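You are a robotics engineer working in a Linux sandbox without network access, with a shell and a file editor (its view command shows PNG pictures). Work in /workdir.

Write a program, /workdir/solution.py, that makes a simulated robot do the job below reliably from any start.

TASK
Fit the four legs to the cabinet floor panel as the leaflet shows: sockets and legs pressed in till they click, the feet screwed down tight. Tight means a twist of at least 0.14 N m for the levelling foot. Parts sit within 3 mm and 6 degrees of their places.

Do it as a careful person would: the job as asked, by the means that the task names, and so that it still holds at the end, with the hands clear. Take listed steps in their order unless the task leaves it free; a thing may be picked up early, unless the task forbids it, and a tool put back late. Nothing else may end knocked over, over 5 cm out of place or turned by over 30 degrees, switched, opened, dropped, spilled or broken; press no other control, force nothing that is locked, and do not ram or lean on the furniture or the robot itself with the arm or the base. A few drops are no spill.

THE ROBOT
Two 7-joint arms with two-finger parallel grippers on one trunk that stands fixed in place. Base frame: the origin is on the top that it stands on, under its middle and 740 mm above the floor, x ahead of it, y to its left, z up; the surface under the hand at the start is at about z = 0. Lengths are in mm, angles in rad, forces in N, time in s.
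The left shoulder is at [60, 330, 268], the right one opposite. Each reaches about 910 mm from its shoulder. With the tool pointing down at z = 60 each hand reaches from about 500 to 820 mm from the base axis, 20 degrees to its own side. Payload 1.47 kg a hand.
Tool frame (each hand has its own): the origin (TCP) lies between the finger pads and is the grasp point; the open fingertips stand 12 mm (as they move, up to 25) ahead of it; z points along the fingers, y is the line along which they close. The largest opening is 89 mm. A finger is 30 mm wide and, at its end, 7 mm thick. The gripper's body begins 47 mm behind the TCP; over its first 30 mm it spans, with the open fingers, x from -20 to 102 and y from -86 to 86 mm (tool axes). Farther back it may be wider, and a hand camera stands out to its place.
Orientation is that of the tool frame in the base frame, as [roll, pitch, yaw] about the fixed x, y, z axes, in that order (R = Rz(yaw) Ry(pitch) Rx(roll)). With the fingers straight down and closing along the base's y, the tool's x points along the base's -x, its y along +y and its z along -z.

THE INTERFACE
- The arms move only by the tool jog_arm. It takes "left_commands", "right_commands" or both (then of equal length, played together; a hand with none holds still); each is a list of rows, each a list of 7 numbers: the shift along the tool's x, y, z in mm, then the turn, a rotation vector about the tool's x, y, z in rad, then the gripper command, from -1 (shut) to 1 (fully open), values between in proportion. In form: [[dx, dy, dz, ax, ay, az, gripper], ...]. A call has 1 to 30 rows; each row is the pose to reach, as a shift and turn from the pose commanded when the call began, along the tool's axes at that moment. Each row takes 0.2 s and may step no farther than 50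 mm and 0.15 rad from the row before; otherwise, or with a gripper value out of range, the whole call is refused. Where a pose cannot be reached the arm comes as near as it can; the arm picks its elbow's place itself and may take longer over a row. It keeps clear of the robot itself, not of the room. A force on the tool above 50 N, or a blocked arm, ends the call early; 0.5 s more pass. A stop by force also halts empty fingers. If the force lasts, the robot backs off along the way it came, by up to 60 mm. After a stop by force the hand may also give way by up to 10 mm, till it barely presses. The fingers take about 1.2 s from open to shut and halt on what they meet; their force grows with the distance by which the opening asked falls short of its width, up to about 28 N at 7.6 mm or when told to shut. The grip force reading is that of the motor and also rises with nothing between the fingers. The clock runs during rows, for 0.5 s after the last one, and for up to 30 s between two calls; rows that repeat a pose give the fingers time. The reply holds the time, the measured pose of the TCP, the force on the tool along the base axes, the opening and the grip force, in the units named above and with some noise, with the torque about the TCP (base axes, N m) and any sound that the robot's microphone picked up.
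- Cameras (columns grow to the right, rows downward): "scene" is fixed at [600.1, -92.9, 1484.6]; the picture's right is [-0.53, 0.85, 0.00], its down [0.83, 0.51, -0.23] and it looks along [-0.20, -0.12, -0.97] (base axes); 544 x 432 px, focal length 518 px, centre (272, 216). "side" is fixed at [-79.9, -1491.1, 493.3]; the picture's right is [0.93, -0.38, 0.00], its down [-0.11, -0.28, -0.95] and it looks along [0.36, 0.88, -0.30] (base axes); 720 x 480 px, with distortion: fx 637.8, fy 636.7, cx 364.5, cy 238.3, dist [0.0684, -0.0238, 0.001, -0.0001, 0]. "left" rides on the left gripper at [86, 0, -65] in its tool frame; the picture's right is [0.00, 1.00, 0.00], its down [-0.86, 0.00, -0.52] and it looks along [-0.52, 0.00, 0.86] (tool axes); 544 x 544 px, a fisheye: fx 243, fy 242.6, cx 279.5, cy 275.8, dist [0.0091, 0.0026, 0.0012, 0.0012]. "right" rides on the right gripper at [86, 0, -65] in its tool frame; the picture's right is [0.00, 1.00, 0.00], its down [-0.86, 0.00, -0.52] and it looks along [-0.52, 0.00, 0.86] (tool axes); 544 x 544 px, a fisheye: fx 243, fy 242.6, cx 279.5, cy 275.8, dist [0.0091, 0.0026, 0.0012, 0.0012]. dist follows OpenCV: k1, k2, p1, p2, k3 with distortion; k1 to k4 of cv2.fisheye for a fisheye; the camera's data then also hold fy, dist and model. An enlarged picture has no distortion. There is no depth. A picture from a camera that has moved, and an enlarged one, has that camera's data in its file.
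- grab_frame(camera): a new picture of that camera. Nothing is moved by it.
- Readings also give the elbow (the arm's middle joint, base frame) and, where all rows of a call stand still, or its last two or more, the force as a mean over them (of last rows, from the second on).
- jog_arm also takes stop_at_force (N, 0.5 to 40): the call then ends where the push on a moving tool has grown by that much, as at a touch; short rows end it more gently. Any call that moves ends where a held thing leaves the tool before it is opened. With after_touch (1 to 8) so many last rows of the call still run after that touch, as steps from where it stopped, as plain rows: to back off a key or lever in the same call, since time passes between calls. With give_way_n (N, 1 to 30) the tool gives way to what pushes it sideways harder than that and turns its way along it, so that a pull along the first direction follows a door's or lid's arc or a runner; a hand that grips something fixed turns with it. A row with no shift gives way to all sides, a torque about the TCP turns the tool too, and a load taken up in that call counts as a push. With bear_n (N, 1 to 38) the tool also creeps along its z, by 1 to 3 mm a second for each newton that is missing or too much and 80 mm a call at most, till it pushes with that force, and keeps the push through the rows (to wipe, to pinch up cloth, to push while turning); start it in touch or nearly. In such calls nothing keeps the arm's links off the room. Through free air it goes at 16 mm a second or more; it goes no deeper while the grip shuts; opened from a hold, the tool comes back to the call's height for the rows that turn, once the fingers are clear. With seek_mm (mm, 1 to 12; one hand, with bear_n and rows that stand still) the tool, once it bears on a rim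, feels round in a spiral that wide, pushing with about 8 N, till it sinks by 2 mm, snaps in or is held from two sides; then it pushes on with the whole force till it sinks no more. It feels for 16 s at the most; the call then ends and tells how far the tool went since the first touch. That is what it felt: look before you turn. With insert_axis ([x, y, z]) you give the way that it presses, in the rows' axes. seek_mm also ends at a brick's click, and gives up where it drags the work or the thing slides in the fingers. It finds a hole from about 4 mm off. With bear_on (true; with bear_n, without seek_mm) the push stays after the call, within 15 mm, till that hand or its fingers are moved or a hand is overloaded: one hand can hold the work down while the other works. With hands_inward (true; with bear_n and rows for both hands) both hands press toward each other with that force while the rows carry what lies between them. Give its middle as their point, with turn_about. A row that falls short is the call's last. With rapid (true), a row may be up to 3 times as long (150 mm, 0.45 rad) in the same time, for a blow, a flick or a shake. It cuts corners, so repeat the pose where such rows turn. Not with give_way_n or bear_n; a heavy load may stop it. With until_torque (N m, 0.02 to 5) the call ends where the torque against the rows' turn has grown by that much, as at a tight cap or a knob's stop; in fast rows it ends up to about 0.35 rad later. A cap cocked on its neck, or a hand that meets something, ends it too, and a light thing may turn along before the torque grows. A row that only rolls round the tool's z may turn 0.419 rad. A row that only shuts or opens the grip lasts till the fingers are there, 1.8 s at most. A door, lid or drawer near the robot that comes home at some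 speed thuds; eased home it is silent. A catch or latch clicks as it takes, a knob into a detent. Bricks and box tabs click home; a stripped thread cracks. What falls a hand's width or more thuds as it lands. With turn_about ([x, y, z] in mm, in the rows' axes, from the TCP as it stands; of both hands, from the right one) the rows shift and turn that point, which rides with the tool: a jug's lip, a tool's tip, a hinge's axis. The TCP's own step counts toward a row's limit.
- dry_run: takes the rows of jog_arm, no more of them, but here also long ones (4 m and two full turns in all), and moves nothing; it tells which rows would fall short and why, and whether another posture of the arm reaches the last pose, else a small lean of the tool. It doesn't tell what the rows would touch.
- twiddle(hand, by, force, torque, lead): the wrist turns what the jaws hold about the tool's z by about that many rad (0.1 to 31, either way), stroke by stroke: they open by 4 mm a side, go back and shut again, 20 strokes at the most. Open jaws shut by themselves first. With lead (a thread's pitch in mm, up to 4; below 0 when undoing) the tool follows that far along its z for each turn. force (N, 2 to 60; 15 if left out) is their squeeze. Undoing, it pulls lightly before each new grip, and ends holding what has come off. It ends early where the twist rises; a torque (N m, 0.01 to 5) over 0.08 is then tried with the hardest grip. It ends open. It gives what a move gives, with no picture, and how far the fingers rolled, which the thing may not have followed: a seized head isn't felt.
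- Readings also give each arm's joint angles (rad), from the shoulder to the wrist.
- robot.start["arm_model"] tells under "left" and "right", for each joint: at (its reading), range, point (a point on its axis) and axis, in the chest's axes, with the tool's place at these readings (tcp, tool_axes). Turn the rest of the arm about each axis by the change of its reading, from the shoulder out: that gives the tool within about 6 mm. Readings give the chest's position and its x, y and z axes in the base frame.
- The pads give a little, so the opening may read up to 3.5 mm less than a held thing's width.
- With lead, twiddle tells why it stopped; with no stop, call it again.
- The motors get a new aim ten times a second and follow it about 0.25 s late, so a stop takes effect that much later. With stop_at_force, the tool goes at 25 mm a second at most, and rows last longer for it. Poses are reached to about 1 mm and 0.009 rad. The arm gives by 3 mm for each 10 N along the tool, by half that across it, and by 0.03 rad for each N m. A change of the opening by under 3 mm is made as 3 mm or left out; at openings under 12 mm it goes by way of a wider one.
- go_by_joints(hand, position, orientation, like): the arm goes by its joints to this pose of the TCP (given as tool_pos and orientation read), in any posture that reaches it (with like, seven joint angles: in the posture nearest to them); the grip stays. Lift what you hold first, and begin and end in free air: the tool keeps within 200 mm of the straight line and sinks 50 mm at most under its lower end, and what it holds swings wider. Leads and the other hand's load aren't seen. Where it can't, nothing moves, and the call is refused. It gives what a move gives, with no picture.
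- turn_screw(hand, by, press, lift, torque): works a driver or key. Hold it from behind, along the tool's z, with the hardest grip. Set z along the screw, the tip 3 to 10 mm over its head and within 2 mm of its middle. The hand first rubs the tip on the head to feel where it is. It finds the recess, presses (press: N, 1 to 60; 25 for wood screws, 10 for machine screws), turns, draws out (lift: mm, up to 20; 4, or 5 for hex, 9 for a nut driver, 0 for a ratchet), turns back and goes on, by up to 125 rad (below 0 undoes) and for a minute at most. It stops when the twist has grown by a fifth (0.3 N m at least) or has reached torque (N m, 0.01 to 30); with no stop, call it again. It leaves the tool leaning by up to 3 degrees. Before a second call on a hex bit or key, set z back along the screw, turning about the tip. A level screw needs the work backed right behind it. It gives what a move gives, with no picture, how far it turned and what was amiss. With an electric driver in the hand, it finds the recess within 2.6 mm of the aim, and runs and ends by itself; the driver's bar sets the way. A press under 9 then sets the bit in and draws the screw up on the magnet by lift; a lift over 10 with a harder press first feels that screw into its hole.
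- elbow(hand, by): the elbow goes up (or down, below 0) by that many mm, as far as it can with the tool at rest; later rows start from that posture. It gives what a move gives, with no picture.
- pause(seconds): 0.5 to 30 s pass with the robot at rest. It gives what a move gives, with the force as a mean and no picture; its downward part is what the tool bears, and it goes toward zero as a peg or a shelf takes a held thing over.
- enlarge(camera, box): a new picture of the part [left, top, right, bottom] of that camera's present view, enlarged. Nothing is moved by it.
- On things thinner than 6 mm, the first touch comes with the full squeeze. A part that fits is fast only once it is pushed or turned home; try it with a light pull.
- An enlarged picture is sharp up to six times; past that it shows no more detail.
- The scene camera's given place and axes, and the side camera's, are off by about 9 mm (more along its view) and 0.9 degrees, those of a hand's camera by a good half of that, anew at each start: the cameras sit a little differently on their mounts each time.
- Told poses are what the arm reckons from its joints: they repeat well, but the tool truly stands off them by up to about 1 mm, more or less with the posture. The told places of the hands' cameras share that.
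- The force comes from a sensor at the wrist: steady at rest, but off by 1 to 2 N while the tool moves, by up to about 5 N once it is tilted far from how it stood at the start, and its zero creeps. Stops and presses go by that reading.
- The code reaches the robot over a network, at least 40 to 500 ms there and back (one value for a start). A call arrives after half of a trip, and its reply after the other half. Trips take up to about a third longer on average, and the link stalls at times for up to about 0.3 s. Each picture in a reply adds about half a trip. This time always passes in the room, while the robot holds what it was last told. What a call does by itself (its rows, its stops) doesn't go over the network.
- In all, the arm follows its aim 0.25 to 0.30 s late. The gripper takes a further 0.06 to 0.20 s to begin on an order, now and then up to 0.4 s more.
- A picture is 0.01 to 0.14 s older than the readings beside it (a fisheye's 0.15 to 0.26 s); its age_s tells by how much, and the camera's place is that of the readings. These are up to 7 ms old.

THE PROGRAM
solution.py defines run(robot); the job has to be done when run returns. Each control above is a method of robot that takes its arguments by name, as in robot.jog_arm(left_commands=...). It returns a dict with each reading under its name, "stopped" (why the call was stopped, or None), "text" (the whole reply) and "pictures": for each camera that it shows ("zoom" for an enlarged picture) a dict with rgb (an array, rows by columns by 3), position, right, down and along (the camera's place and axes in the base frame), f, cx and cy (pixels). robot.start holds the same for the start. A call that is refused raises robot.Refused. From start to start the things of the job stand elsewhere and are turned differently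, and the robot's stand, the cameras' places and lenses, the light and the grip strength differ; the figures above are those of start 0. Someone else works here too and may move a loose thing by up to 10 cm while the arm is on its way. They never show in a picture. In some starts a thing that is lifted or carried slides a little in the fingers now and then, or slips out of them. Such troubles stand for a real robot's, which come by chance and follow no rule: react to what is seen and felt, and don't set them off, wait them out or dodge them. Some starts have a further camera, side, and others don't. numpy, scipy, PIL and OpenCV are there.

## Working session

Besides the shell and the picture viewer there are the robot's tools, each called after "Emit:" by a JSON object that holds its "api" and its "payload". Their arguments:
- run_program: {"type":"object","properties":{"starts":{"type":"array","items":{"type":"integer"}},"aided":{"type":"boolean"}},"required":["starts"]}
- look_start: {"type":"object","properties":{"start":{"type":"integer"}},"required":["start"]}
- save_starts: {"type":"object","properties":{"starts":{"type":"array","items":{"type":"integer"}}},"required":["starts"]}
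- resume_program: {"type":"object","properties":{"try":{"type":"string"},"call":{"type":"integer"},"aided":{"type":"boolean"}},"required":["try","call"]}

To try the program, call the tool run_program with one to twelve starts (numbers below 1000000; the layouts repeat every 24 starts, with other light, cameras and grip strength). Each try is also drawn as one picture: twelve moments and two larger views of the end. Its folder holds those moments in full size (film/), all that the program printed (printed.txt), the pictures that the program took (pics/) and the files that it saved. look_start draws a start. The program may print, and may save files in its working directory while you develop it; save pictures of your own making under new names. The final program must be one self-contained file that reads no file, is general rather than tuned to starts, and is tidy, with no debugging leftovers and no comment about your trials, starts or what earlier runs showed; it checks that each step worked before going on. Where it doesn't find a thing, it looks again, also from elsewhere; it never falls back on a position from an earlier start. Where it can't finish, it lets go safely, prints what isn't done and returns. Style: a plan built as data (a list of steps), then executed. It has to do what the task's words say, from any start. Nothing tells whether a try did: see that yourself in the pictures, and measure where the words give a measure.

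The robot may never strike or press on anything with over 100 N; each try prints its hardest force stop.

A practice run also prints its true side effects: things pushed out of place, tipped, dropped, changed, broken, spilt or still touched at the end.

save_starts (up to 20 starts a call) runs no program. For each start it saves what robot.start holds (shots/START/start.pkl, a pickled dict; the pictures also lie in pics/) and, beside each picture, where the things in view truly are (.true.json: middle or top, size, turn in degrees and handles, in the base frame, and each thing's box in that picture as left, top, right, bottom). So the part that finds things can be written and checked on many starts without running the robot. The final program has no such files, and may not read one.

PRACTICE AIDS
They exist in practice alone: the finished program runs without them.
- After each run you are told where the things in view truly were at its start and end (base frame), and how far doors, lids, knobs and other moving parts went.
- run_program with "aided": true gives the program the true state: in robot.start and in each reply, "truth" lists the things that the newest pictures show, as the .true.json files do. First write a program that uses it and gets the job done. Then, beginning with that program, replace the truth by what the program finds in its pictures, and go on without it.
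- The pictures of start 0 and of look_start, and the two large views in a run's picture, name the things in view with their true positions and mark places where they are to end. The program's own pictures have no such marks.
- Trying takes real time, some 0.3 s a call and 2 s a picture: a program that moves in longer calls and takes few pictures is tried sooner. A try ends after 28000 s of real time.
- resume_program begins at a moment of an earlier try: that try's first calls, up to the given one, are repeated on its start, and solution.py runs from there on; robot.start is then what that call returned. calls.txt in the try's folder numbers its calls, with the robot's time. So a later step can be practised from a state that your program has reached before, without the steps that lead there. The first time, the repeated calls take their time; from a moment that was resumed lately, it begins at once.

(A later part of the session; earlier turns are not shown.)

View /workdir/m3.png

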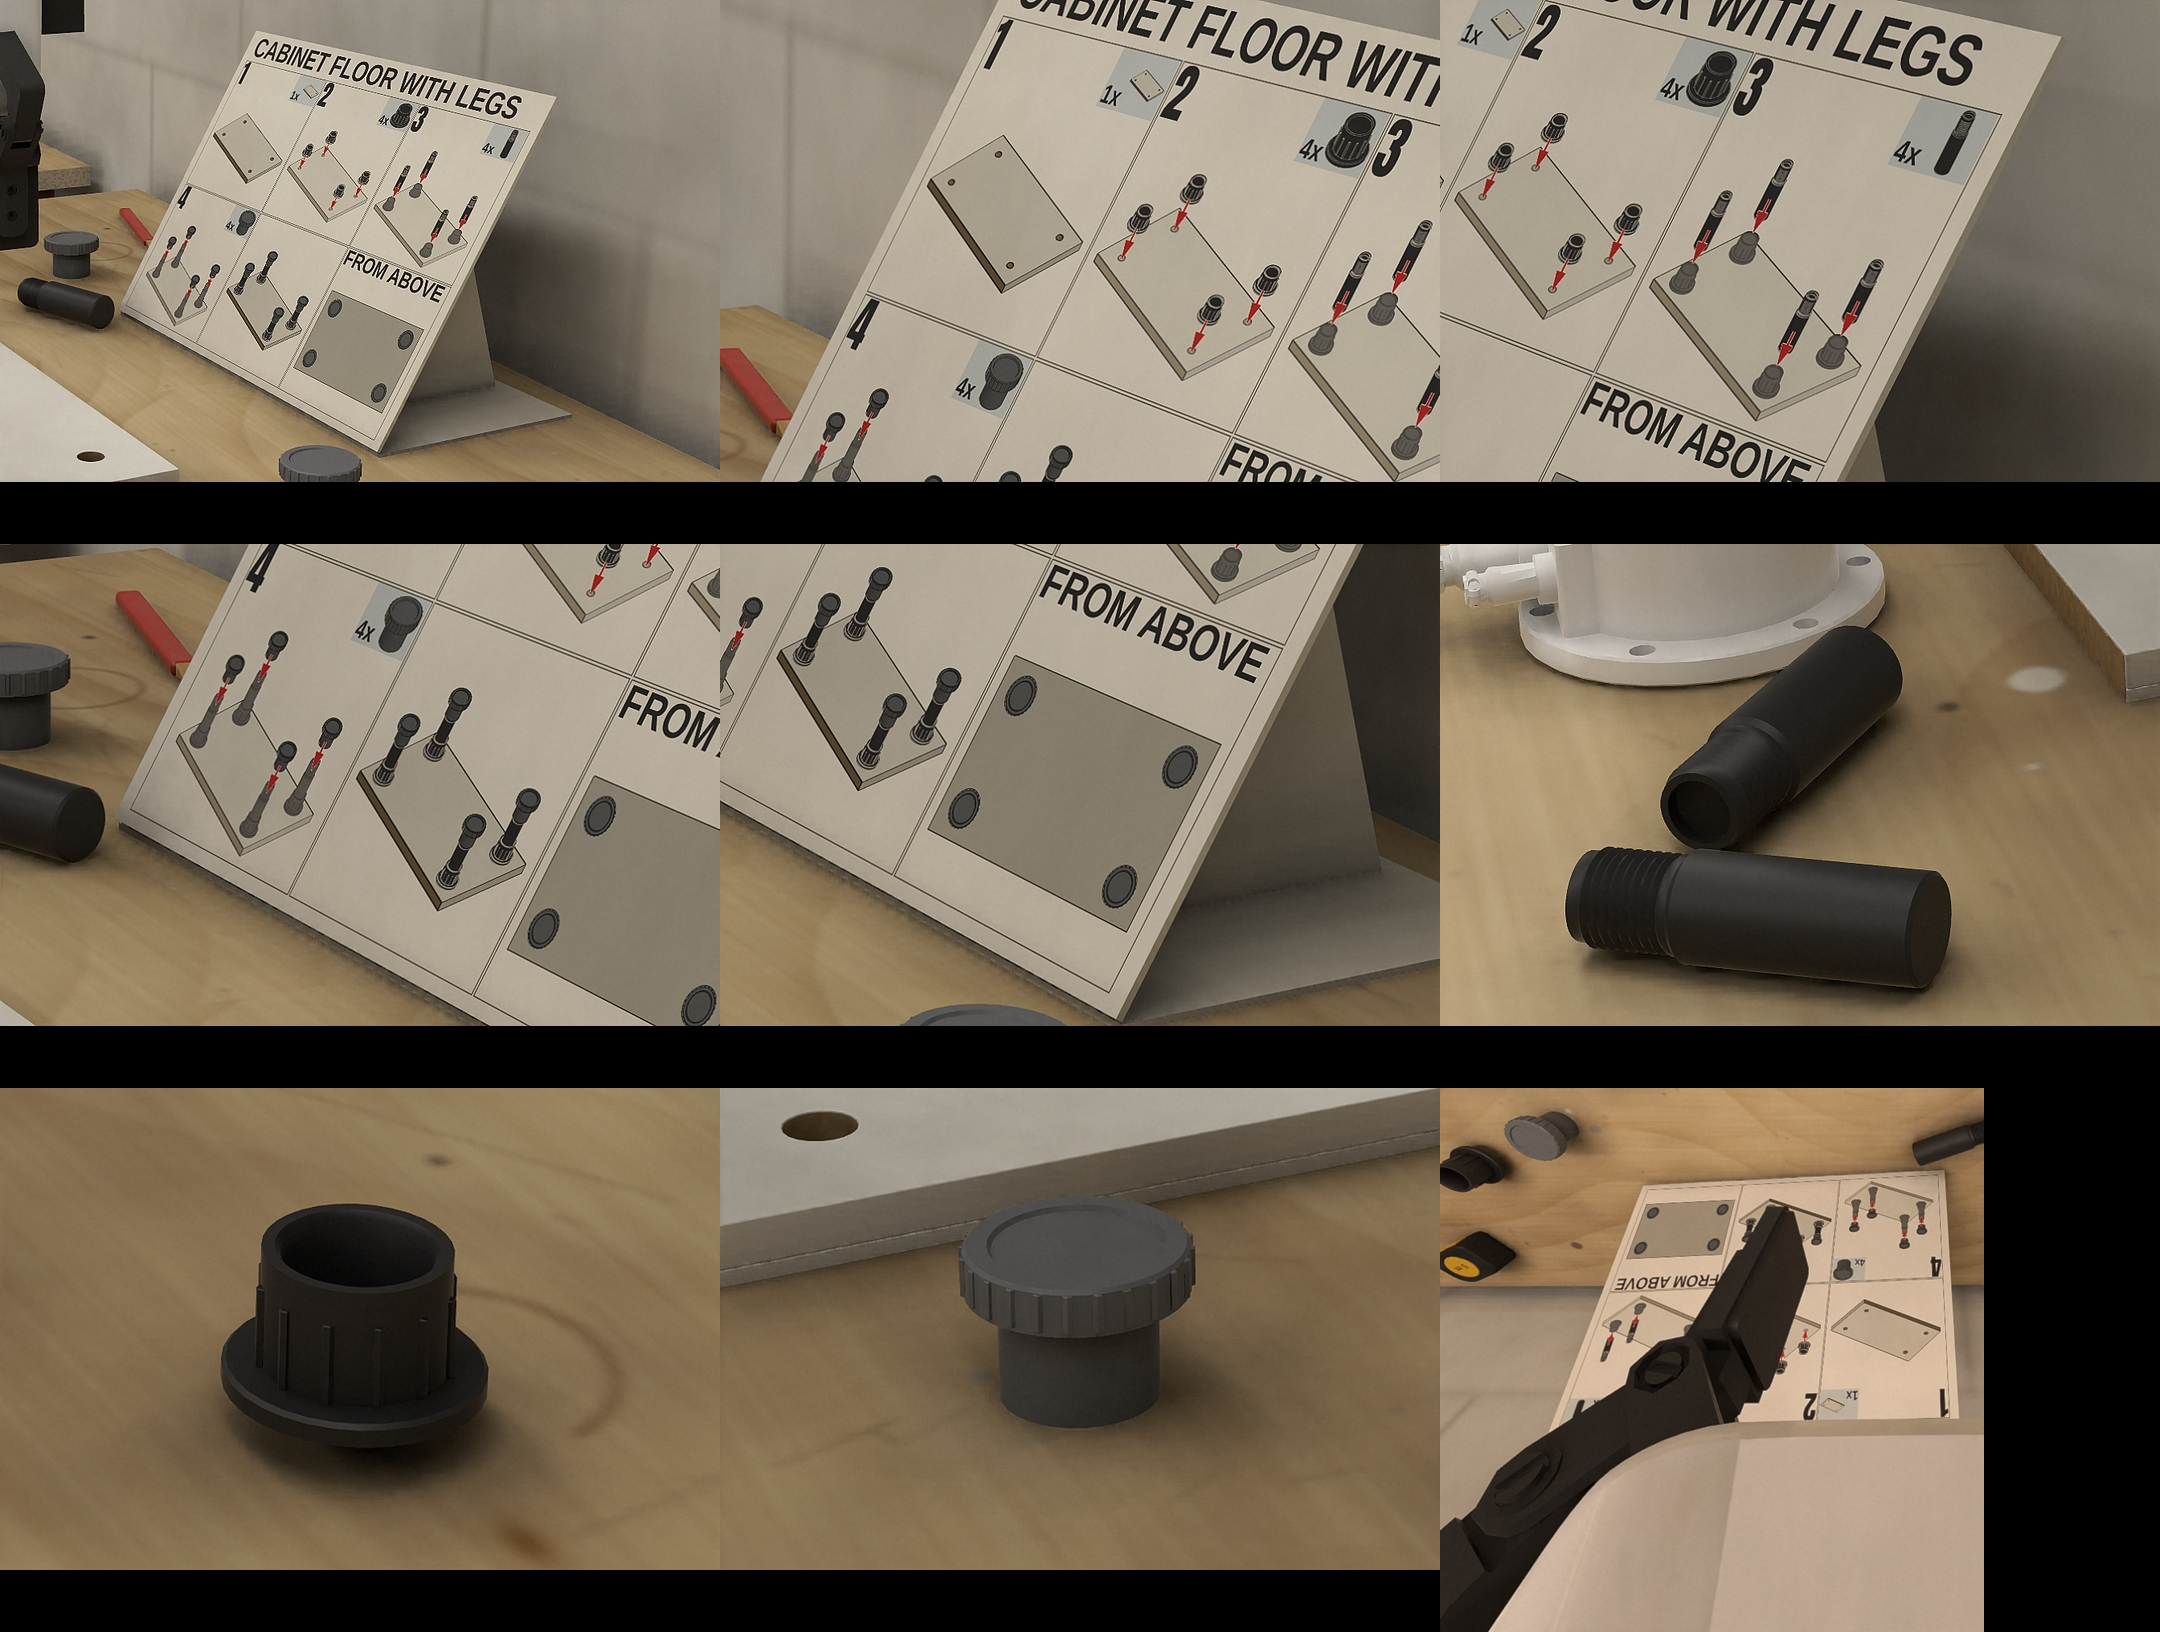

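View /workdir/m1.png

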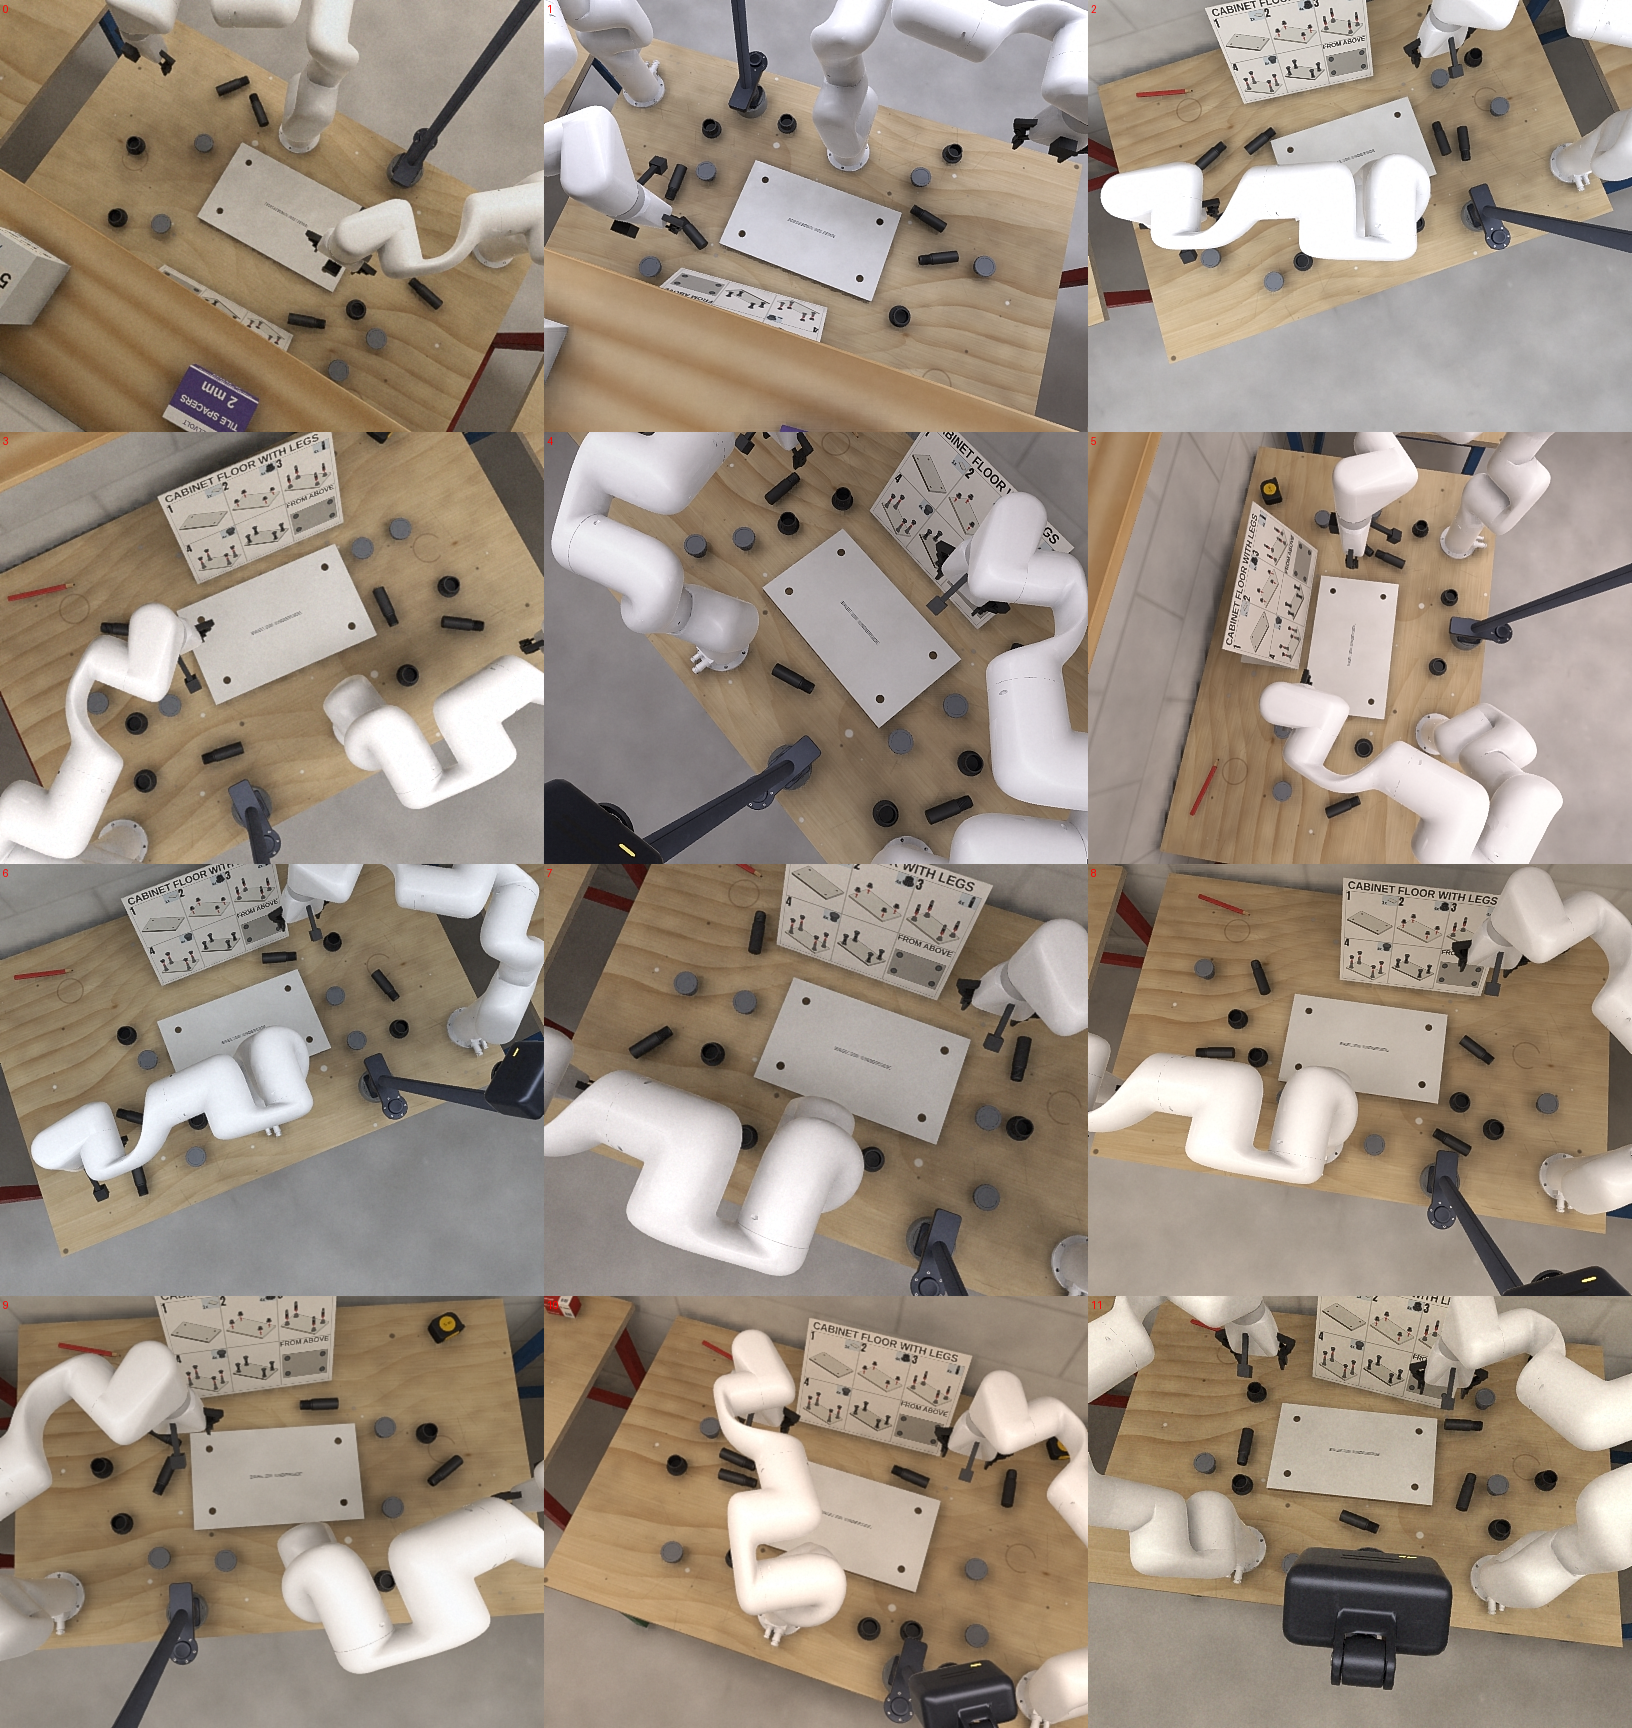

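View /workdir/m2.png

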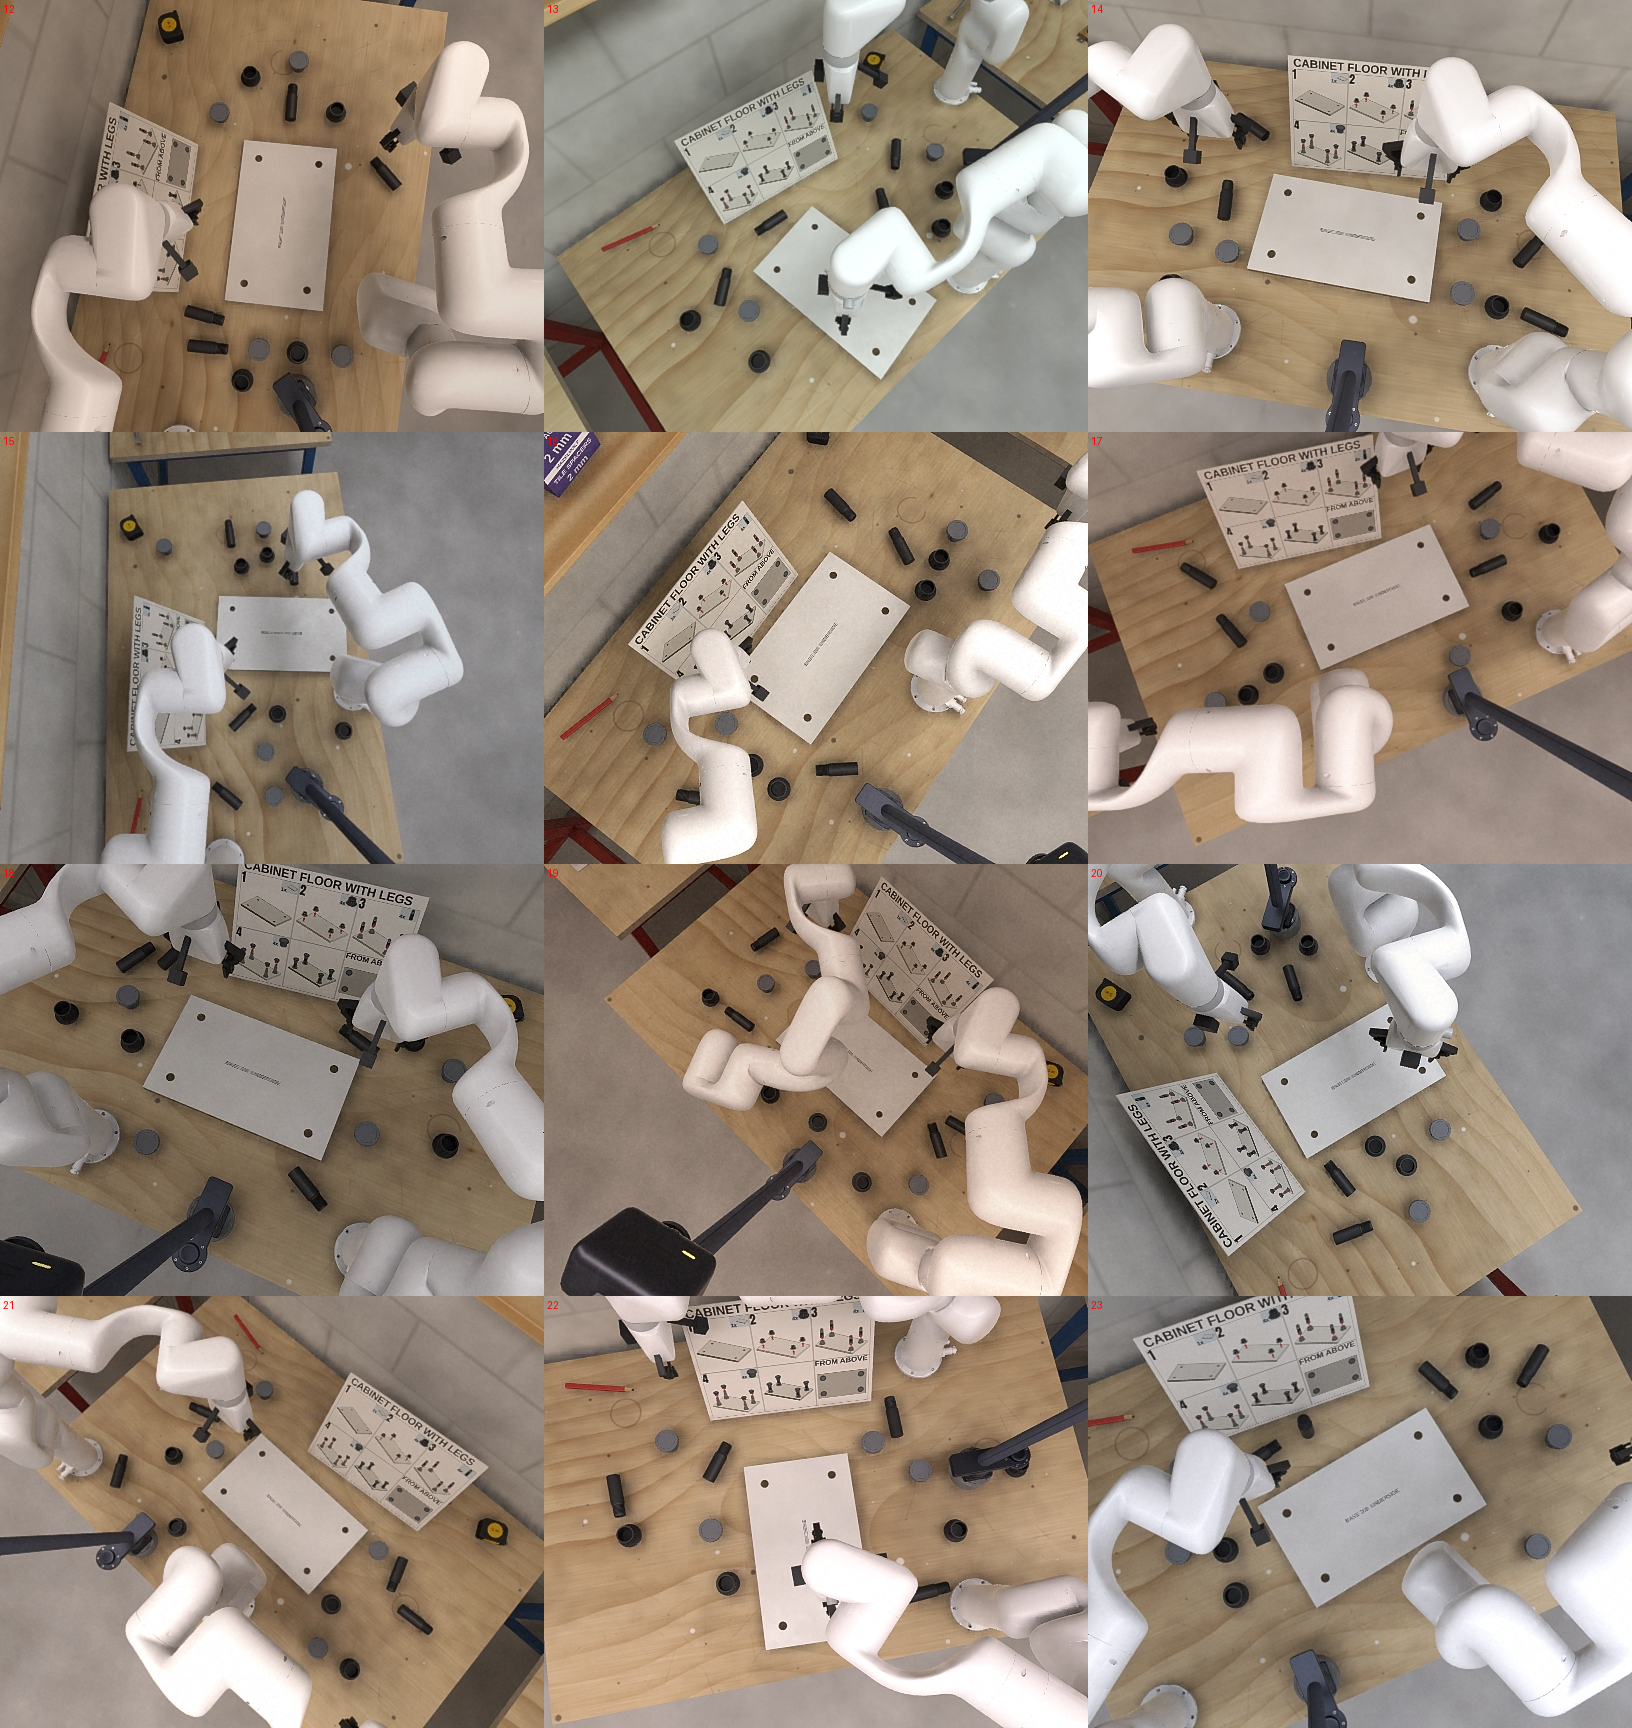

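```bash
cd /workdir; cat > truth.py <<'E'
import json,glob,pickle,numpy as np
def truth(i):
    seen={}
    for f in sorted(glob.glob(f'shots/{i}/pics/*.true.json')):
        for t in json.load(open(f))['things']:
            seen[(t['name'],tuple(t['centre']))]=t
    return list(seen.values())
def start(i): return pickle.load(open(f'shots/{i}/start.pkl','rb'))
E
python3 - <<'E'
from truth import *
import collections
for i in range(40):
    T=truth(i); s=start(i)
    c=collections.Counter(t['name'] for t in T)
    p=[t for t in T if 'panel' in t['name']][0]
    l=[t for t in T if 'leaflet' in t['name']]
    sz={t['name']:t['size'] for t in T}
    print(i,list(c.values()),p['centre'],p['size'],p['yaw'],'leaf',l[0]['centre'],l[0]['yaw'],sz['corner socket'],sz['threaded leg'],sz['levelling foot'], list(s['pictures']), set((t['name'][:3],t['tilt']) for t in T if t['tilt']))
for i in range(40):
    s=start(i)
    print(i,s['left_tool_pos'],s['left_orientation'],s['right_tool_pos'],s['right_orientation'],s['arm_model']['left']['point'][0],s['arm_model']['right']['point'][0],s['chest position'],s['pictures']['scene']['position'],s['pictures']['scene']['f'])
E
python3 -c "import matplotlib; print(matplotlib.__version__)"; pip list 2>/dev/null
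```

```text
0 [1, 4, 4, 4, 1] [300.0, -231.0, 9.0] [450.0, 264.0, 18.0] -88.0 leaf [692.0, -237.0, 133.0] -86.0 [58.0, 58.0, 44.0] [33.0, 33.0, 105.0] [57.0, 57.0, 40.0] ['scene', 'right', 'left', 'side'] {('thr', 90)}
1 [1, 4, 4, 4, 1, 1] [316.0, 300.0, 9.0] [450.0, 264.0, 18.0] -93.0 leaf [618.0, 207.0, 133.0] -87.0 [58.0, 58.0, 44.0] [33.0, 33.0, 105.0] [57.0, 57.0, 40.0] ['scene', 'right', 'left', 'side'] {('thr', 90)}
2 [1, 4, 4, 4, 1] [290.0, 300.0, 9.0] [450.0, 264.0, 18.0] -90.0 leaf [644.0, 351.0, 133.0] -96.0 [58.0, 58.0, 44.0] [33.0, 33.0, 105.0] [57.0, 57.0, 40.0] ['scene', 'right', 'left', 'side'] {('thr', 90)}Traceback (most recent call last):
  File "<stdin>", line 9, in <module>
IndexError: list index out of range
Traceback (most recent call last):
  File "<string>", line 1, in <module>
    import matplotlib; print(matplotlib.__version__)
    ^^^^^^^^^^^^^^^^^
ModuleNotFoundError: No module named 'matplotlib'
```

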